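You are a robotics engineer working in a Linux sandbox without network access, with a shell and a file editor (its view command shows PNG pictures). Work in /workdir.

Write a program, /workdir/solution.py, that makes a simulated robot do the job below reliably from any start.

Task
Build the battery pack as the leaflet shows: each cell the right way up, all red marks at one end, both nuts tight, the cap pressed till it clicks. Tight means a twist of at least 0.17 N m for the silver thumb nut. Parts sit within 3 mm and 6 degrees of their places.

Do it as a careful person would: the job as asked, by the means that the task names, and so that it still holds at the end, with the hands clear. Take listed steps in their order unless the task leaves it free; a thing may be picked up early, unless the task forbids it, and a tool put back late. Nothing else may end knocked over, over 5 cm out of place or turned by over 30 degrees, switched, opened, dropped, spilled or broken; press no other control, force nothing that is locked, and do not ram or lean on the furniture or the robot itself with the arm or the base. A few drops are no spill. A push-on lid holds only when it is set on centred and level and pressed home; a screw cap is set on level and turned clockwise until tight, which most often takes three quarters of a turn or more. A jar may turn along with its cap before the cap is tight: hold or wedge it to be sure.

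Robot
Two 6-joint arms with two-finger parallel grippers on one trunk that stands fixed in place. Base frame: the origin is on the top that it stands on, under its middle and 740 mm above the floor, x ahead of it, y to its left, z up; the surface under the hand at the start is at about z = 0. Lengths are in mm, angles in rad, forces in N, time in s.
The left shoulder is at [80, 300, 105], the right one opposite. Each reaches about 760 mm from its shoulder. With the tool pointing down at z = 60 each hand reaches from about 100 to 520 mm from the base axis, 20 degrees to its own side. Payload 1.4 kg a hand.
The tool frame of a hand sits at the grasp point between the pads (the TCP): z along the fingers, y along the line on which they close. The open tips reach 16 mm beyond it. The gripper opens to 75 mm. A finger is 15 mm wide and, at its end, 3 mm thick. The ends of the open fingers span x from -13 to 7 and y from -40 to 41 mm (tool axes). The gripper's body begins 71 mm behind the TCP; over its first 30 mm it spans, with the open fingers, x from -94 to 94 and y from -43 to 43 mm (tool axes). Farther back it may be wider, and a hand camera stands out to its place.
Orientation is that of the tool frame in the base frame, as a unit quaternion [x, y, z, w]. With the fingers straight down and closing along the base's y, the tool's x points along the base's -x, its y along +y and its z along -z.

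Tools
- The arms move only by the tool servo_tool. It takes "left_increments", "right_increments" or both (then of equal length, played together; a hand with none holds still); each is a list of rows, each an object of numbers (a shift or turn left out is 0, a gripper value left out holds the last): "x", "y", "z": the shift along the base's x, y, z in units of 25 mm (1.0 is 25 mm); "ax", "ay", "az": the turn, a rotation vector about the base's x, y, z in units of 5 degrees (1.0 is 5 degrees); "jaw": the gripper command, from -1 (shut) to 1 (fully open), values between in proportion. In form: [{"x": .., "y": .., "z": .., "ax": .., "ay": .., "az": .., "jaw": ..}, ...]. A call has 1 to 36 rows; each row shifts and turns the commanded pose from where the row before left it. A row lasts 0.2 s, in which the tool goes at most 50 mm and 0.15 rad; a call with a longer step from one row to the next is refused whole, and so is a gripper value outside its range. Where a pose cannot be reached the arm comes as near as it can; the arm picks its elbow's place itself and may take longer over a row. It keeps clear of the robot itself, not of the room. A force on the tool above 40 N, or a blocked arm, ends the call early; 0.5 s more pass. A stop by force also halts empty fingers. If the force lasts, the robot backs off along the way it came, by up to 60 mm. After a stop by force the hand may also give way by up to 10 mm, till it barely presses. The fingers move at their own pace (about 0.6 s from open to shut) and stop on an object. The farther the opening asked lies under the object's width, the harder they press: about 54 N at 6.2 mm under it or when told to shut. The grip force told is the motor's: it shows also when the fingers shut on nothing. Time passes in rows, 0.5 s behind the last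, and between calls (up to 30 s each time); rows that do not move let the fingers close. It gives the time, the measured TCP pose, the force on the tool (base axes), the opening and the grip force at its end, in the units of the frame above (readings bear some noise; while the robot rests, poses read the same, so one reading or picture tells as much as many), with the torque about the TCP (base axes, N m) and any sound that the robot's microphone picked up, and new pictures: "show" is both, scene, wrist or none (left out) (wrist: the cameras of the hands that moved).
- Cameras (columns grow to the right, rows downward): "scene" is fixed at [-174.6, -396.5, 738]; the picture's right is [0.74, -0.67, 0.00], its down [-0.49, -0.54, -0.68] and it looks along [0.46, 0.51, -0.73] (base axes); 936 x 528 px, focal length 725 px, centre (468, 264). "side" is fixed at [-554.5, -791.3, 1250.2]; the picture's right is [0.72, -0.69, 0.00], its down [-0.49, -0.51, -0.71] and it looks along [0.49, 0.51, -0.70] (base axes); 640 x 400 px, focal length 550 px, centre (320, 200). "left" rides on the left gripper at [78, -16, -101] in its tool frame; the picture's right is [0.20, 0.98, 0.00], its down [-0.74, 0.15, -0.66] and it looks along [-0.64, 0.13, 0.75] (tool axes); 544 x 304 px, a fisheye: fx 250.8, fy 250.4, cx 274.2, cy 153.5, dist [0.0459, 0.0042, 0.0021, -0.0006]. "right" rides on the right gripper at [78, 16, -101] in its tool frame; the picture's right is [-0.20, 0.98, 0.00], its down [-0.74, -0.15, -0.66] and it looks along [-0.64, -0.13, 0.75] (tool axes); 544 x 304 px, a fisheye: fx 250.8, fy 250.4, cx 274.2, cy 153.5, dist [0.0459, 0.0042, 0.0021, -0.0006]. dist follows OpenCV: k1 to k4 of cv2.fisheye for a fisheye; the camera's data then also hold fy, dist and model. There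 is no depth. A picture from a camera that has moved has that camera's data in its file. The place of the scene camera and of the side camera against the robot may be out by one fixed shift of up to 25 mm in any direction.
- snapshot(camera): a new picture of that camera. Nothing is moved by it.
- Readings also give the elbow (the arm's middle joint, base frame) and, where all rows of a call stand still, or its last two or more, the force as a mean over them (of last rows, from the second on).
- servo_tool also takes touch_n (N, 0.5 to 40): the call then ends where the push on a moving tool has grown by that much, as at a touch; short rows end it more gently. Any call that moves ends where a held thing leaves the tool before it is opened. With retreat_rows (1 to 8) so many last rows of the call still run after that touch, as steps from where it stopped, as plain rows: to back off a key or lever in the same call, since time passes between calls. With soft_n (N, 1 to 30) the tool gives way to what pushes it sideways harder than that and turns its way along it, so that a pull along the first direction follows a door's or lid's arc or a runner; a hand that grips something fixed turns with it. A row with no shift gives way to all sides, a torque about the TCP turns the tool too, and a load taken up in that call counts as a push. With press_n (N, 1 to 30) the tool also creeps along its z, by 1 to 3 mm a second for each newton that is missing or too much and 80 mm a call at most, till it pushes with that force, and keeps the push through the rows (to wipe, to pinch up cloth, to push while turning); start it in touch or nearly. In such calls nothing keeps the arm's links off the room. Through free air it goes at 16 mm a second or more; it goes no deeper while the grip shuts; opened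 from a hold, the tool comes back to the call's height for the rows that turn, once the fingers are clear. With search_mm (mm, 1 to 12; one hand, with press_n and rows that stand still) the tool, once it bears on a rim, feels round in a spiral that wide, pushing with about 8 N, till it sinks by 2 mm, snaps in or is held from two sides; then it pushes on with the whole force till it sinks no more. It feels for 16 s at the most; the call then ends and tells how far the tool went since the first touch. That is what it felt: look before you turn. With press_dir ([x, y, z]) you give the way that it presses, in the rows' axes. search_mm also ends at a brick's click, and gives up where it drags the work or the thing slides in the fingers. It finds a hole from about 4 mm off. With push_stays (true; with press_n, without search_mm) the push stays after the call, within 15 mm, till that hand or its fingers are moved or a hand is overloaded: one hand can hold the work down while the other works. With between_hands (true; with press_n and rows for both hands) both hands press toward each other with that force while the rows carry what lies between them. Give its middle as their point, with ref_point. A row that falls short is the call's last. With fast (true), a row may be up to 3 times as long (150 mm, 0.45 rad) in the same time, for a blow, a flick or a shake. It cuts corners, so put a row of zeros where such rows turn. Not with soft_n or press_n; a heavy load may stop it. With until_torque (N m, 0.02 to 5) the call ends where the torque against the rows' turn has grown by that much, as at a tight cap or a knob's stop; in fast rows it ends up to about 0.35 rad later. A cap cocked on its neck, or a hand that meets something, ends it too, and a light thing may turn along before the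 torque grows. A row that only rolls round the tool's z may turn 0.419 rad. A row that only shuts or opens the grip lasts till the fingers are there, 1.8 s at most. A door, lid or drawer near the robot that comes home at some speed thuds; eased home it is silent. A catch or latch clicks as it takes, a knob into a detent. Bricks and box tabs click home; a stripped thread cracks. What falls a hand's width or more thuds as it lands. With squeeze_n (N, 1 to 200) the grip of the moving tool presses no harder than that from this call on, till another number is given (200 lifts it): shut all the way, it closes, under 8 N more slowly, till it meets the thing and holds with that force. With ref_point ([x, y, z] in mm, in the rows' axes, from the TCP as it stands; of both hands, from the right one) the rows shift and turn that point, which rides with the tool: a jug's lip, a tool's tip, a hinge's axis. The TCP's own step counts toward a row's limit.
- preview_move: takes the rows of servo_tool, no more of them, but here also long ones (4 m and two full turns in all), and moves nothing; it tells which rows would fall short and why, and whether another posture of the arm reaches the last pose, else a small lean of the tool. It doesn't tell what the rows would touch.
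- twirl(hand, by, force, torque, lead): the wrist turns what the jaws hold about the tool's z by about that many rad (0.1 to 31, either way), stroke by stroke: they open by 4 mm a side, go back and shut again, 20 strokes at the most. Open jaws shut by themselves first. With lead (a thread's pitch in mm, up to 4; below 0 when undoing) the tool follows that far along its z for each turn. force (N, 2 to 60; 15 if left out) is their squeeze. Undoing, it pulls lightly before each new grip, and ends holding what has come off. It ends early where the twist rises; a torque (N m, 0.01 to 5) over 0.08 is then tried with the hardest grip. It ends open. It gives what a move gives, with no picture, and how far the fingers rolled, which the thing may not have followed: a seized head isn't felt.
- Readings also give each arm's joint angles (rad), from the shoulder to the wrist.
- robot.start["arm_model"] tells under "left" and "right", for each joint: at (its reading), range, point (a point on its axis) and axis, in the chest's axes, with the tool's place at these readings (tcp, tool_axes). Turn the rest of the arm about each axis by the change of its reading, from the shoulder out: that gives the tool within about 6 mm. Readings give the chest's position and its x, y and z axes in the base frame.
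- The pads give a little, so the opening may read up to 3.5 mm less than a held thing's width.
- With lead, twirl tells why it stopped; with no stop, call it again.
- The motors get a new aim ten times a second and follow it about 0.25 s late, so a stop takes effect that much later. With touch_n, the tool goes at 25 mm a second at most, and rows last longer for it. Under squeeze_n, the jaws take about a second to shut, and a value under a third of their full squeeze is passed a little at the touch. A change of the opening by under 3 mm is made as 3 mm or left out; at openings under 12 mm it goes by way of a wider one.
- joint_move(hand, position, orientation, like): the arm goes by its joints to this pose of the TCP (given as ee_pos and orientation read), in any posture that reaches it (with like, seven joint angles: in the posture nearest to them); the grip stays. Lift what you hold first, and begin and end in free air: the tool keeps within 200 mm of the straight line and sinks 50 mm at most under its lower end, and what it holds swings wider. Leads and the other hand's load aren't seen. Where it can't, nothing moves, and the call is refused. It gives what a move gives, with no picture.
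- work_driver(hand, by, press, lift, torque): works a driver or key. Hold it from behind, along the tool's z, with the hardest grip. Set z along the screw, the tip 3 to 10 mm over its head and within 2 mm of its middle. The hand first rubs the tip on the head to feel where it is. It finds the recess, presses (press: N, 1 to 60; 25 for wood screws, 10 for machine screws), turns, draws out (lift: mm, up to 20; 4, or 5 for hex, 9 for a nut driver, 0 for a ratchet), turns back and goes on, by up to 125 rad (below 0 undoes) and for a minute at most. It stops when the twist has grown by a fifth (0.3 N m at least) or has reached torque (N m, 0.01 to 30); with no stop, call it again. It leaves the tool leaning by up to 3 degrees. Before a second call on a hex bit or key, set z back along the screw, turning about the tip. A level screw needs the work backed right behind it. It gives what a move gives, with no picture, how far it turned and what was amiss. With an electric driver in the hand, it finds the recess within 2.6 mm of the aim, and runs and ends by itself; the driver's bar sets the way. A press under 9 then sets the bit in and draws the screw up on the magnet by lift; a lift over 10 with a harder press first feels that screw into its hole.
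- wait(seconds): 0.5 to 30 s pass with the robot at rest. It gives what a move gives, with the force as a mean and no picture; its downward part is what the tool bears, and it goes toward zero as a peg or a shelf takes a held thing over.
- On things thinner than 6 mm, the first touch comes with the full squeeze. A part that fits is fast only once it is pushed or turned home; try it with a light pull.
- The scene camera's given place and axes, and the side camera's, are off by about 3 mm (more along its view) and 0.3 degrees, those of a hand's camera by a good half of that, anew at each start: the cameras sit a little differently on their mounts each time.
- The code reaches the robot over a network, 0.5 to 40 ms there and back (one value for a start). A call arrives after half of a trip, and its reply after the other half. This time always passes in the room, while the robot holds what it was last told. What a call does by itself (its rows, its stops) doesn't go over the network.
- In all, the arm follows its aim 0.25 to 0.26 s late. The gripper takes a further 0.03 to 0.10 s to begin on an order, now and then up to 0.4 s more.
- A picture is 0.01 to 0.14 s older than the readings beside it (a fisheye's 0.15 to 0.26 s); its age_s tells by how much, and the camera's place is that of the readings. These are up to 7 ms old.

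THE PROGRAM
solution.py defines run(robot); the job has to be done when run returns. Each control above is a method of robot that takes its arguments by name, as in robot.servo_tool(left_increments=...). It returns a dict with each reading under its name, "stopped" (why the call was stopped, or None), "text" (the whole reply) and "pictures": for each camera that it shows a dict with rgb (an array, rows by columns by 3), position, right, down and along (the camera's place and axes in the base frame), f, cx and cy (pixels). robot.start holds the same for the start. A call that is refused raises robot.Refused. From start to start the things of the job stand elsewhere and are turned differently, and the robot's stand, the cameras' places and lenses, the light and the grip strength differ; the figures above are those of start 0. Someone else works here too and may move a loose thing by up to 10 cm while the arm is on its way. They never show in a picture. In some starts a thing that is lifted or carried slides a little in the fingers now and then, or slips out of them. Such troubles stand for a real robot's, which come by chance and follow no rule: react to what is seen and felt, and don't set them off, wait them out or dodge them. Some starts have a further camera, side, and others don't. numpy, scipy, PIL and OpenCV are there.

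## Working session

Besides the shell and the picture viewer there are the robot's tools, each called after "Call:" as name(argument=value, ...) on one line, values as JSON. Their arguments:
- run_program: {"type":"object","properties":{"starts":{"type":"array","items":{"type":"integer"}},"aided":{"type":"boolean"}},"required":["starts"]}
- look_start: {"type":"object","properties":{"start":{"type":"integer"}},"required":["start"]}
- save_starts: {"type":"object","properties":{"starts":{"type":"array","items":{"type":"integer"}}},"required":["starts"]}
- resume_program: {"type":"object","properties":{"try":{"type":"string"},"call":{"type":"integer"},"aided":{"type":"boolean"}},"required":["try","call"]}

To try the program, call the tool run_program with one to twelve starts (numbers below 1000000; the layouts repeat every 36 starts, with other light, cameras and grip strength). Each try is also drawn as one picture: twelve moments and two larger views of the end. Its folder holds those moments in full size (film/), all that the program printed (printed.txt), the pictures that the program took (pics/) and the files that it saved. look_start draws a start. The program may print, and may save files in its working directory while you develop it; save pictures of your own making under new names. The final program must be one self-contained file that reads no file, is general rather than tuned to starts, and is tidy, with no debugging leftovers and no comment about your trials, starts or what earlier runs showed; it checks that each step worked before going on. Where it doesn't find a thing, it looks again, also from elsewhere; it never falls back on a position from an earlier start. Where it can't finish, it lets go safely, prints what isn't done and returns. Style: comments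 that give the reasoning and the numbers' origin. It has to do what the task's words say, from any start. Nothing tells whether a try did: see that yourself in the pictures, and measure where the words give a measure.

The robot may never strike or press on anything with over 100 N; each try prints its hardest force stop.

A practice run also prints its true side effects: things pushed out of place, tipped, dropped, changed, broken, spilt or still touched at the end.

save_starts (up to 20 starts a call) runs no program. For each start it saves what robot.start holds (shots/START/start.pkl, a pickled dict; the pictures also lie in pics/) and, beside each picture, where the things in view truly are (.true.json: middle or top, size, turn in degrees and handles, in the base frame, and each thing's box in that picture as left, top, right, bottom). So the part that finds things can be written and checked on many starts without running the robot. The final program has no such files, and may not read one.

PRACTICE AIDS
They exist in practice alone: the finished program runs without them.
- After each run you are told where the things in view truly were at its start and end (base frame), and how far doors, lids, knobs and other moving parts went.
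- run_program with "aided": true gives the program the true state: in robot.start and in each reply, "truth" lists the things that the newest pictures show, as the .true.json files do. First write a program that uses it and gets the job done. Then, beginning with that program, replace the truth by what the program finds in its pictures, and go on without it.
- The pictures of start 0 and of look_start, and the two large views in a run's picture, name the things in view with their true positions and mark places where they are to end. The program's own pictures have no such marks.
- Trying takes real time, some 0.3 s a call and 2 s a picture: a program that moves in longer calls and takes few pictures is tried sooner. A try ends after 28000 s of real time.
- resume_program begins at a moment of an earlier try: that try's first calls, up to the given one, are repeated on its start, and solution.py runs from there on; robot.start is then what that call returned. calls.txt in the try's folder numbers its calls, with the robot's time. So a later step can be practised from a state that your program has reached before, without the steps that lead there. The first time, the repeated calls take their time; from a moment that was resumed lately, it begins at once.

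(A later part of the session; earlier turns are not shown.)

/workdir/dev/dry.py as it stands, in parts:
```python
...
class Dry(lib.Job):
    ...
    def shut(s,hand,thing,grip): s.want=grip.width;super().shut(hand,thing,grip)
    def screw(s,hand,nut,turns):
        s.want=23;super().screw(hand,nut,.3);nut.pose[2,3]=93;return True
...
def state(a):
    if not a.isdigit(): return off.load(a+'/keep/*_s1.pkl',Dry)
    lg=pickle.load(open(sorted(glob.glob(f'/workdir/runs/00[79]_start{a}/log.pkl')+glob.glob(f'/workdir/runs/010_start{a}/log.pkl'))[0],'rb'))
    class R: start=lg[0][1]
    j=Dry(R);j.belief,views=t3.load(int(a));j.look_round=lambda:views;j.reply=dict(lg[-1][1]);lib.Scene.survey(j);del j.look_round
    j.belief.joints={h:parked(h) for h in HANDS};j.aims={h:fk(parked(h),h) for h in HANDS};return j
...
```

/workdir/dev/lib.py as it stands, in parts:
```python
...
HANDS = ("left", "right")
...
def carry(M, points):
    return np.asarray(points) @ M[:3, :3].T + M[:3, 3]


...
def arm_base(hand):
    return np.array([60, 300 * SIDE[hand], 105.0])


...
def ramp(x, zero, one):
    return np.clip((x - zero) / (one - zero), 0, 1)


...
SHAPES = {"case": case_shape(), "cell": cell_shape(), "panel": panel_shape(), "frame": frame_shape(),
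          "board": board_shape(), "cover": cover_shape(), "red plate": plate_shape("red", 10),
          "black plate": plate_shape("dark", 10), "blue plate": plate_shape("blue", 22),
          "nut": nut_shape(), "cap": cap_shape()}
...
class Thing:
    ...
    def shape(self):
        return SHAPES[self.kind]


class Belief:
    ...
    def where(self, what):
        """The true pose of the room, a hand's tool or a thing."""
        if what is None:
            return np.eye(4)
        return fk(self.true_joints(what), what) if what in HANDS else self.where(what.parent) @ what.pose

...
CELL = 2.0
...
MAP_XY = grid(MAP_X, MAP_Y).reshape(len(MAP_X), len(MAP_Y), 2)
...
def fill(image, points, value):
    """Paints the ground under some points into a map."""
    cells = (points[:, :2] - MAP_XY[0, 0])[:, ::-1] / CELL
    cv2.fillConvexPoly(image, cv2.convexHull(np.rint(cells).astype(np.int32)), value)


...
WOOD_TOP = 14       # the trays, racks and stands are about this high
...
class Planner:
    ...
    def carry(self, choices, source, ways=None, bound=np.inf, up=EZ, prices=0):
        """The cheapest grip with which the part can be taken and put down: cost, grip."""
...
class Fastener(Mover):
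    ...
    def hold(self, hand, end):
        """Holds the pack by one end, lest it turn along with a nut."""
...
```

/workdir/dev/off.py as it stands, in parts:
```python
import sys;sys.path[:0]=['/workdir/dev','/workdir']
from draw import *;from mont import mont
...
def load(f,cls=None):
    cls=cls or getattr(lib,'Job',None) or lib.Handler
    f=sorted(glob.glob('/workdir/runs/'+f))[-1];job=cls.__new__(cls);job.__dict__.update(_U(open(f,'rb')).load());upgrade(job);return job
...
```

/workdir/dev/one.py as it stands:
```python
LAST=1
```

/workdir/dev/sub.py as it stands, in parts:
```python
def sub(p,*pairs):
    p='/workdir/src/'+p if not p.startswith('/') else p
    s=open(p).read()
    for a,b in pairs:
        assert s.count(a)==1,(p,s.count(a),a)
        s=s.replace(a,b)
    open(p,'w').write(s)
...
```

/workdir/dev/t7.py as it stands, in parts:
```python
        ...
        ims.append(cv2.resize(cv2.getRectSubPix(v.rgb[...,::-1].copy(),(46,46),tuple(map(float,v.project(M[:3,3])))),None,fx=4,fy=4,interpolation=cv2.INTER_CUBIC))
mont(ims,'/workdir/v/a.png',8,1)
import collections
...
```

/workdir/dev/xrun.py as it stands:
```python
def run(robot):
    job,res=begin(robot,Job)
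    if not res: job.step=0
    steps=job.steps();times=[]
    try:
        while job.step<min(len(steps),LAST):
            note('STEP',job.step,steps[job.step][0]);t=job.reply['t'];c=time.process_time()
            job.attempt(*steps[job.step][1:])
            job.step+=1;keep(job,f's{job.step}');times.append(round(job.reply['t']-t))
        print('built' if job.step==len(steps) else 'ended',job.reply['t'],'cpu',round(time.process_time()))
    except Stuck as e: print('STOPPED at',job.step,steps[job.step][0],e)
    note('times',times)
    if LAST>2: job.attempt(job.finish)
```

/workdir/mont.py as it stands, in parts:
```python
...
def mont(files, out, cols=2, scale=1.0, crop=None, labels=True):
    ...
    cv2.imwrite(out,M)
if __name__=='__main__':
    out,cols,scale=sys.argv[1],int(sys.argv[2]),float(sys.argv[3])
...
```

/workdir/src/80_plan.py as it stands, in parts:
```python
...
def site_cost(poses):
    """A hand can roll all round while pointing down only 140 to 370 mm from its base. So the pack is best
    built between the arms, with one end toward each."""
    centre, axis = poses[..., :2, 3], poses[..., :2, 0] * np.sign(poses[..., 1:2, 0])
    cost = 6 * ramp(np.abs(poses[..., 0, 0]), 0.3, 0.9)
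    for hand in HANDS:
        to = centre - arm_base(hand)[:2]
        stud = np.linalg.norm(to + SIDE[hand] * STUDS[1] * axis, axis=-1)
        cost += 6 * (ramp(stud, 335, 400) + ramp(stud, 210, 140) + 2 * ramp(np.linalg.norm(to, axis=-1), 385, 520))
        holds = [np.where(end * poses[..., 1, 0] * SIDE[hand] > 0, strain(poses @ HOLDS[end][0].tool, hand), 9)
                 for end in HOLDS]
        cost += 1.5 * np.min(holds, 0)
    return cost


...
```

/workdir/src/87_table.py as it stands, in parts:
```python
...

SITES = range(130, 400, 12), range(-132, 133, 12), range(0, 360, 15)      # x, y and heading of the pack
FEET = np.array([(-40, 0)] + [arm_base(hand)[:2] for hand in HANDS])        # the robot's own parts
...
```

```bash
cd /workdir && cat dev/off.py && cat > dev/map.py <<'E'
"""map.py RUN.. : top-down plan of what the survey found"""
import sys;sys.path[:0]=['/workdir/dev','/workdir']
from off import *
from mont import mont
def plan(j,label='',k=1):
    b=j.belief;g=j.ground
    im=np.full(g.shape+(3,),90,np.uint8);im[j.bare]=(200,200,200);im[g==WOOD_TOP]=(200,160,90);im[(g>0)&(g!=WOOD_TOP)]=(120,90,120)
    col={'case':(20,20,20),'cell':(0,150,150),'panel':(230,230,0),'frame':(255,255,255),'board':(0,150,0),'cover':(70,70,70),'red plate':(255,0,0),'blue plate':(0,0,255),'black plate':(0,0,0),'nut':(150,220,255),'cap':(255,130,0)}
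    for t in sorted(b.things,key=lambda t:b.where(t)[2,3]):
        fill(im,carry(b.where(t),t.shape.corners),col[t.kind])
    for c in [(0,0)]+[arm_base(h)[:2] for h in HANDS]:
        p=(np.array(c)-MAP_XY[0,0])/CELL;cv2.circle(im,(int(p[1]),int(p[0])),25,(255,0,255),1)
    im=np.ascontiguousarray(im[:310,110:660][::-1,::-1]);cv2.putText(im,label,(3,14),0,.5,(255,255,0),1)
    return im
if __name__=='__main__':
    mont([plan(load(a if 'pkl' in a else a+'/keep/*_s1.pkl'),a) for a in sys.argv[1:]],'/workdir/v/a.png',3,1)
E
./py dev/map.py 037_start5 037_start0 037_start9; cat mont.py
```

```text
import sys;sys.path[:0]=['/workdir/dev','/workdir']
from draw import *;from mont import mont
import lib
lib.note=lambda *a:None;lib.keep=lambda *a:None
class _U(pickle.Unpickler):
    def persistent_load(s,i): return None
    def find_class(s,m,n): return getattr(lib,n) if hasattr(lib,n) and not m.startswith(('numpy','builtins','cv2')) else super().find_class(m,n)
def load(f,cls=None):
    cls=cls or getattr(lib,'Job',None) or lib.Handler
    f=sorted(glob.glob('/workdir/runs/'+f))[-1];job=cls.__new__(cls);job.__dict__.update(_U(open(f,'rb')).load());upgrade(job);return job
_s=open('/workdir/dev/harness.py').read();exec(_s[_s.index('def upgrade'):])
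lib.Arms.balks=lambda s,h,P,w:own_gap(P,ik(P,h),h).min()<3
import sys, cv2, numpy as np
def mont(files, out, cols=2, scale=1.0, crop=None, labels=True):
    ims=[]
    for f in files:
        im=cv2.imread(f) if isinstance(f,str) else f
        if crop: im=im[crop[1]:crop[3],crop[0]:crop[2]]
        im=cv2.resize(im,None,fx=scale,fy=scale,interpolation=cv2.INTER_CUBIC if scale>1 else cv2.INTER_AREA)
        if labels and isinstance(f,str): cv2.putText(im,'/'.join(f.split('/')[-3:]).replace('/pics',''),(3,12),0,0.42,(0,255,255),1)
        ims.append(im)
    h=max(i.shape[0] for i in ims); w=max(i.shape[1] for i in ims)
    rows=(len(ims)+cols-1)//cols
    M=np.zeros((rows*h,cols*w,3),np.uint8)
    for k,i in enumerate(ims): M[k//cols*h:k//cols*h+i.shape[0],k%cols*w:k%cols*w+i.shape[1]]=i
    cv2.imwrite(out,M)
if __name__=='__main__':
    out,cols,scale=sys.argv[1],int(sys.argv[2]),float(sys.argv[3])
    fs=sys.argv[4:]; crop=None
    if fs[0].startswith('crop='): crop=[int(x) for x in fs[0][5:].split(',')]; fs=fs[1:]
    mont(fs,out,cols,scale,crop)
```

View /workdir/v/a.png

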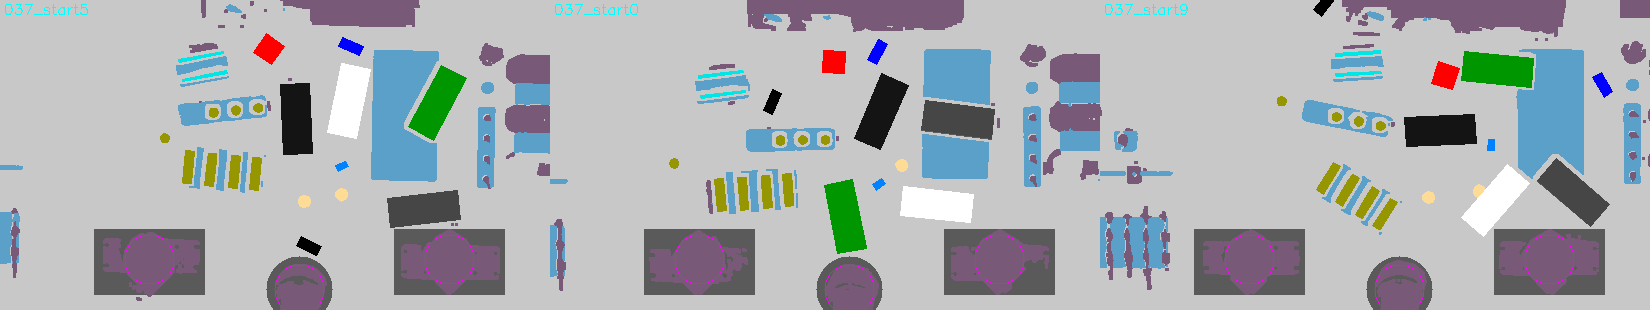

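```bash
cd /workdir && cat > /tmp/e1.py <<'E'
from sub import *
sub('80_plan.py',("""    built between the arms, with one end toward each.\"\"\"""","""    built between the arms, with one end toward each, and out of the way of the mast.\"\"\""""),
("cost = 6 * ramp(np.abs(poses[..., 0, 0]), 0.3, 0.9)","cost = 6 * ramp(np.abs(poses[..., 0, 0]), 0.3, 0.9) + 8 * ramp(centre[..., 0], 230, 150)"))
sub('87_table.py',("range(130, 400, 12)","range(166, 400, 12)"))
sub('/workdir/dev/dry.py',("""    def screw(s,hand,nut,turns):""","""    def hold(s,hand,end): s.want=58;super().hold(hand,end)
    def screw(s,hand,nut,turns):"""))
sub('/workdir/dev/map.py',("[::-1,::-1]);","[::-1,::-1,::-1]);"))
E
./py /tmp/e1.py && python3 build.py dev/harness.py dev/xrun.py dev/one.py && (nohup ./py dev/dry.py 037_start5 037_start0 037_start4 037_start9 > /tmp/dry1.txt 2>&1 &)
```

```text
2426 lines
```

Call:
run_program(starts=[12,13,14,15,16,17,18,19,20,21,22,23])

```text
start 12: the simulator could not run this start; take another

start 13: the simulator could not run this start; take another

start 14: the simulator could not run this start; take another

start 15: the simulator could not run this start; take another

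start 16: the simulator could not run this start; take another

start 17: the simulator could not run this start; take another

start 18: the simulator could not run this start; take another

start 19: the simulator could not run this start; take another

start 20: the simulator could not run this start; take another

start 21: the simulator could not run this start; take another

start 22: the simulator could not run this start; take another

start 23: the program ran to its end; ended at 45 s after 23 calls; force stops 0; side effects: none; picture: runs/041_start23/film.png
truly, at the start (base frame, mm): cell case middle [323.0, 113.0, 51.0], turned -90.0 degrees; teal cell middle [448.0, 372.0, 33.0], turned 113.0 degrees; teal cell middle [312.0, 358.0, 39.0], turned -91.0 degrees; teal cell middle [223.0, 343.0, 15.0], turned -97.0 degrees; teal cell middle [218.0, 298.0, 15.0], turned -97.0 degrees; teal cell middle [311.0, 313.0, 39.0], turned -91.0 degrees; teal cell middle [310.0, 268.0, 39.0], turned -91.0 degrees; teal cell middle [212.0, 251.0, 15.0], turned -97.0 degrees; teal cell middle [206.0, 209.0, 15.0], turned -97.0 degrees; yellow side panel middle [428.0, 273.0, 31.0], turned -93.0 degrees; yellow side panel middle [468.0, 271.0, 31.0], turned -93.0 degrees; white cell frame middle [182.0, -146.0, 10.0], turned 178.0 degrees; red contact plate middle [361.0, -30.0, 6.0], turned -92.0 degrees; blue bridge plate middle [440.0, 90.0, 6.0], turned -90.0 degrees; black contact plate middle [369.0, 227.0, 6.0], turned -24.0 degrees; green balance board middle [143.0, 68.0, 3.0], turned 63.0 degrees
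truly, at the end (base frame, mm): cell case middle [323.0, 113.0, 51.0], turned -90.0 degrees; teal cell middle [448.0, 372.0, 33.0], turned 113.0 degrees; teal cell middle [312.0, 358.0, 39.0], turned -91.0 degrees; teal cell middle [223.0, 343.0, 15.0], turned -97.0 degrees; teal cell middle [218.0, 298.0, 15.0], turned -97.0 degrees; teal cell middle [311.0, 313.0, 39.0], turned -91.0 degrees; teal cell middle [310.0, 268.0, 39.0], turned -91.0 degrees; teal cell middle [212.0, 251.0, 15.0], turned -97.0 degrees; teal cell middle [206.0, 209.0, 15.0], turned -97.0 degrees; yellow side panel middle [428.0, 273.0, 31.0], turned -93.0 degrees; yellow side panel middle [468.0, 271.0, 31.0], turned -93.0 degrees; white cell frame middle [182.0, -146.0, 10.0], turned 178.0 degrees; red contact plate middle [361.0, -30.0, 6.0], turned -92.0 degrees; blue bridge plate middle [440.0, 90.0, 6.0], turned -90.0 degrees; black contact plate middle [369.0, 227.0, 6.0], turned -24.0 degrees; green balance board middle [143.0, 68.0, 3.0], turned 63.0 degrees
ended 44.9 cpu 51
```

```bash
cd /workdir; ls -d runs/041*; ls runs/041_start12 runs/041_start22 2>&1 | head -20; cat /tmp/dry1.txt; free -m; df -h /workdir /tmp | cat; ps aux --sort=-rss | head -5 | cut -c1-200; dmesg 2>/dev/null | tail -5
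```

```text
runs/041_start12
runs/041_start13
runs/041_start14
runs/041_start15
runs/041_start16
runs/041_start17
runs/041_start18
runs/041_start19
runs/041_start20
runs/041_start21
runs/041_start22
runs/041_start23
runs/041_start12:
pics
printed.txt
solution.py
trace.txt

runs/041_start22:
pics
printed.txt
solution.py
trace.txt
== 037_start5 case [342.   6.] 3 missing [] cpu 700 sim 716
1:site 33.9 2.7; 1:relocate nut left 1.35 pitch 0 [-2.  0. 19.]; 1:set down [140. 100.   0.] -90; 1:relocate cap right 1.17 pitch 16 [-6.  0. 21.]; 1:set down [460. -20.   0.] 90; 1:relocate nut left 1.5 pitch 0 [ 1.  1. 19.]; 1:set down [280. 340.   0.] -120; 1:relocate case left 0.56 pitch 16 [-6.  0. 36.]; 1:set down [238. -36.   0.] -90; 15:plan black plate right 4.49 pitch 12 [-2.  0. 21.]; 17:relocate cover right 3.29 pitch 0 [12.  0. 17.]; 17:set down [400. -60.   0.] -30
               total        used        free      shared  buff/cache   available
Mem:            3984         421        3618          13         137        3563
Swap:              0           0           0
Filesystem      Size  Used Avail Use% Mounted on
/dev/vda        252G  3.6G   78G   5% /
/dev/vda        252G  3.6G   78G   5% /
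USER       PID %CPU %MEM    VSZ   RSS TTY      STAT START   TIME COMMAND
root         1  0.2  0.3  67316 14752 ?        S<Ll 06:46   1:12 /process_api --firecracker-init --addr 0.0.0.0:2024 --max-ws-buffer-size 32768 --block-local-connections --log-vsock-port 5002 --contro
agent    21068  0.0  0.1   7112  4236 ?        R    14:08   0:00 ps aux --sort=-rss
```

```bash
cd /workdir && for s in 12 13 16 20 22 23; do echo "-- $s"; ls -la --time-style=full-iso runs/041_start$s | tail -5 | cut -c24-; ls runs/041_start$s/pics | wc -l; tail -3 runs/041_start$s/trace.txt | cut -c1-200; cat runs/041_start$s/printed.txt | tail -3; done; cat py; nproc; uptime
```

```text
-- 12
nt   4096 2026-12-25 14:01:27.204746453 +0000 .link
nt   4096 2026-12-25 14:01:24.980746372 +0000 pics
nt      0 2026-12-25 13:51:16.296724125 +0000 printed.txt
nt 124919 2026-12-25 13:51:15.796846827 +0000 solution.py
nt   3101 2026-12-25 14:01:27.204746453 +0000 trace.txt
48
21 t42.8 attempt>survey>look_round>both n6  l[229.2, 641.9, 240.2] F[1, -1, 2] w0.0 r[214.1, 30.9, 239.1] F[-2, -1, 0] w0.0  
22 t43.9 attempt>survey>look_round>look n1 {'show': 'wrist'} l[229.6, 641.8, 240.3] F[0, 0, 0] w0.0 r[214.1, 30.8, 239.1] F[0, 0, 0] w0.0  
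23 t48.9 attempt>survey>look_round>both n20  l[264.2, 352.7, 234.6] F[-2, 2, -3] w0.0 r[263.1, -351.4, 234.7] F[0, -1, 0] w0.0  
-- 13
nt   4096 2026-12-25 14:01:09.040745789 +0000 .link
nt   4096 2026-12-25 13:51:34.333670662 +0000 pics
nt      0 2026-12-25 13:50:50.842708824 +0000 printed.txt
nt 124919 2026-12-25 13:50:49.952964577 +0000 solution.py
nt   3095 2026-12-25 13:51:36.299613855 +0000 trace.txt
48
21 t40.1 attempt>survey>look_round>both n6  l[229.8, 643.1, 240.0] F[1, 0, 1] w0.0 r[213.5, 32.8, 235.5] F[-2, -3, -2] w0.0  
22 t40.9 attempt>survey>look_round>look n1 {'show': 'wrist'} l[230.0, 643.0, 239.9] F[0, 0, 0] w0.0 r[213.6, 32.7, 235.5] F[-1, -1, -1] w0.0  
23 t45.5 attempt>survey>look_round>both n20  l[263.2, 352.3, 234.3] F[-1, 0, -1] w0.0 r[262.6, -352.6, 234.9] F[0, 0, 2] w0.0  
-- 16
nt   4096 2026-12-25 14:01:09.088745791 +0000 .link
nt   4096 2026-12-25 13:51:37.048063900 +0000 pics
nt      0 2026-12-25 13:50:51.652723224 +0000 printed.txt
nt 124919 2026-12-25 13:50:50.398132591 +0000 solution.py
nt   3100 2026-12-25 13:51:38.916724951 +0000 trace.txt
48
21 t40.0 attempt>survey>look_round>both n6  l[229.4, 641.6, 240.3] F[-1, -1, -1] w0.0 r[214.7, 30.5, 236.3] F[-2, -2, -1] w0.0  
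22 t40.7 attempt>survey>look_round>look n1 {'show': 'wrist'} l[229.5, 641.4, 240.4] F[-2, 0, -1] w0.0 r[214.7, 30.4, 236.4] F[-1, -2, 0] w0.0  
23 t45.3 attempt>survey>look_round>both n20  l[263.6, 353.7, 234.3] F[0, 0, 0] w0.0 r[263.3, -351.4, 233.8] F[0, 1, 0] w0.0  
-- 20
nt   4096 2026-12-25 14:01:27.820746475 +0000 .link
nt   4096 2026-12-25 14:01:25.496746390 +0000 pics
nt      0 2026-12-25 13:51:15.360014463 +0000 printed.txt
nt 124919 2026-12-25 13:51:14.848672733 +0000 solution.py
nt   3113 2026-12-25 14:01:27.820746475 +0000 trace.txt
48
21 t42.7 attempt>survey>look_round>both n6  l[227.7, 641.5, 240.0] F[-2, -2, -1] w0.0 r[216.0, 32.8, 236.8] F[-4, -3, -3] w0.0  
22 t43.8 attempt>survey>look_round>look n1 {'show': 'wrist'} l[228.1, 641.4, 240.0] F[0, 0, 1] w0.0 r[216.3, 32.7, 237.0] F[-2, 0, 0] w0.0  
23 t48.6 attempt>survey>look_round>both n20  l[263.3, 352.4, 235.2] F[1, 1, 2] w0.0 r[264.2, -350.5, 235.0] F[2, 0, 1] w0.0  
-- 22
nt   4096 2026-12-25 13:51:05.170893010 +0000 .link
nt   4096 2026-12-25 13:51:03.007418679 +0000 pics
nt      0 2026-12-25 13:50:22.945121307 +0000 printed.txt
nt 124919 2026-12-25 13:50:22.476082215 +0000 solution.py
nt   3104 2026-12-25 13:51:05.170893010 +0000 trace.txt
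48
21 t39.7 attempt>survey>look_round>both n6  l[228.3, 640.3, 240.3] F[-2, -2, -2] w0.0 r[216.1, 31.2, 238.3] F[-2, -2, -1] w0.0  
22 t40.4 attempt>survey>look_round>look n1 {'show': 'wrist'} l[228.3, 640.2, 240.4] F[-2, -1, -1] w0.0 r[216.2, 31.1, 238.4] F[0, 0, -1] w0.0  
23 t44.9 attempt>survey>look_round>both n20  l[264.0, 352.7, 235.0] F[1, 1, 1] w0.0 r[263.9, -351.5, 234.1] F[0, -1, 0] w0.0  
-- 23
nt    4096 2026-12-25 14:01:23.684746324 +0000 keep
nt    4096 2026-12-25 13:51:05.134107562 +0000 pics
nt      18 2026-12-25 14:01:23.688746324 +0000 printed.txt
nt  124919 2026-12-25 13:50:23.615749207 +0000 solution.py
nt    3946 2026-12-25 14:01:23.688746324 +0000 trace.txt
48
   # found cell [305. 363.  37.] 0 1 0.58
   # found cell [305. 319.  36.] 0 3 0.53
   # times [45]
ended 44.9 cpu 51
#!/bin/bash
PYTHONPATH=/workdir/dev:/workdir:$PYTHONPATH exec python3 "$@"
2
 14:08:25 up  7:21,  0 users,  load average: 12.57, 20.69, 17.75
```

```bash
cd /workdir && pkill -f dry.py; cat dev/t3.py | head -40; cat dev/draw.py | head -30; ls runs/041_start12/pics | head -8; cat runs/041_start12/pics/001_left.json 2>/dev/null | head -c 900; ls runs/041_start12/ -a; ls runs/007_start0
```

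```text
import sys;sys.path[:0]=['/workdir/dev','/workdir']
from draw import *;from mont import mont
ims=[]
def load(s):
    lg=pickle.load(open(sorted(glob.glob(f'/workdir/runs/00[79]_start{s}/log.pkl')+glob.glob(f'/workdir/runs/010_start{s}/log.pkl'))[0],'rb'))
    b=Belief(lg[0][1]);views=[View(r,h) for _,r in lg[2:] for h in HANDS]
    for v in views: b.aim(v)
    calibrate(views,b)
    for v in views: v.maps={}
    for h in HANDS: b.white[h]=table_colour([v for v in views if v.hand==h])
    for v in views: v.white=b.white[v.hand]
    return b,views
if __name__=='__main__':
  for s in map(int,sys.argv[1:]):
    t=time.time();b,views=load(s);found,fits=detect(views,COUNTS,[]);t1=time.time()-t
    H=terrain(views,[(M,x) for k,M,_ in found for x in SHAPES[k].solids]);o=''
    for k in COUNTS:
        q=[f[2] for f in found if f[0]==k];rej=[f[0] for f in fits if f[1]==k and not any(np.linalg.norm(middle(k,f[2])-middle(g[0],g[1]))<40 for g in found)]
        o+=f" {k[:3]} "+(f"{min(q):.2f}" if q else '-')+('' if len(q)==COUNTS[k] else f'[{len(q)}!]')+f"/{max(rej+[0]):.2f}"
    print(s,o.replace('0.','.'),f'{t1:.0f}s {time.time()-t:.0f}s')
    A=np.zeros(MAP_XY.shape[:2]+(3,));W=A[...,0]+1e-6
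    for v in views:
        w,uv,seen=map_pixels(v,10);A[w]+=sample(v.balanced(),uv)*seen[...,None]*130;W[w]+=seen
    A=np.clip(A/W[...,None],0,255)[...,::-1].copy()
    for lv,c in((1,(0,200,0)),(30,(0,200,255)),(80,(0,0,255))):
        cv2.drawContours(A,cv2.findContours((H>lv).astype(np.uint8),cv2.RETR_LIST,cv2.CHAIN_APPROX_NONE)[0],-1,c,1)
    for k,M,_ in found: wire(A,lambda P:((P[:,:2]-MAP_XY[0,0])/CELL)[:,::-1],M,SHAPES[k].solids[0],(255,255,0))
    ims.append(A.astype(np.uint8)[::-1,::-1][20:,60:660].copy())
  mont(ims,'/workdir/v/a.png',3,.9)
from lib import *
def wire(im,proj,M,solid,col,k=1):
    H=ConvexHull(solid.corners);E=set()
    for s,eq,nb in zip(H.simplices,H.equations,H.neighbors):
        for i in range(3):
            if abs(H.equations[nb[i]][:3]@eq[:3])<.999: E.add(tuple(sorted(np.delete(s,i))))
    for a,b in E:
        P=carry(M,np.linspace(solid.corners[a],solid.corners[b],12));uv=(proj(P)+.5)*k-.5
        if np.abs(uv).max()<5000: cv2.polylines(im,[np.round(uv*8).astype(np.int32)],False,col,1,cv2.LINE_AA,3)
COL=[(0,255,255),(0,255,0),(255,100,0),(255,0,255),(0,128,255),(255,255,0),(0,0,255)]
import pickle,json,glob,time
np.set_printoptions(precision=2,suppress=True,linewidth=170)
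def truth(s):
    T={}
    for f in glob.glob(f'/workdir/shots/{s%36}/pics/*.true.json'):
        for t in json.load(open(f))['things']: T[(t['name'],tuple(t['centre']))]=t
    return list(T.values())
def showfit(f,i=0,k=3,size=(130,100),label='',raw=0):
    t=f.traces[i];t.lay(f.pose);o=sum(len(x.s) for x in f.traces[:i]);im=cv2.resize(t.view.rgb[...,::-1],None,fx=k,fy=k,interpolation=cv2.INTER_CUBIC)
    for j,(u,n) in enumerate(zip(t.uv,t.normal) if not raw else ()):
        w=f.weight[o+j];cv2.circle(im,tuple(np.round(((u+.5)*k-.5)*8).astype(int).tolist()),8,(0,255,0) if w>.4 else (0,255,255) if w>.15 else (255,0,255),-1,cv2.LINE_AA,3)
    c=(t.uv.min(0)+t.uv.max(0))/2*k;im=cv2.getRectSubPix(im,(int(size[0]*k),int(size[1]*k)),tuple(map(float,c)))
    cv2.putText(im,f'{label} q{f.quality:.2f} n{f.count}',(3,12),0,.42,(0,255,255));return im
000_left.json
000_left.png
000_right.json
000_right.png
000_scene.json
000_scene.png
000_side.json
000_side.png
.
..
.link
pics
printed.txt
solution.py
trace.txt
calls.txt
film
film.png
log.pkl
pics
printed.txt
solution.py
```

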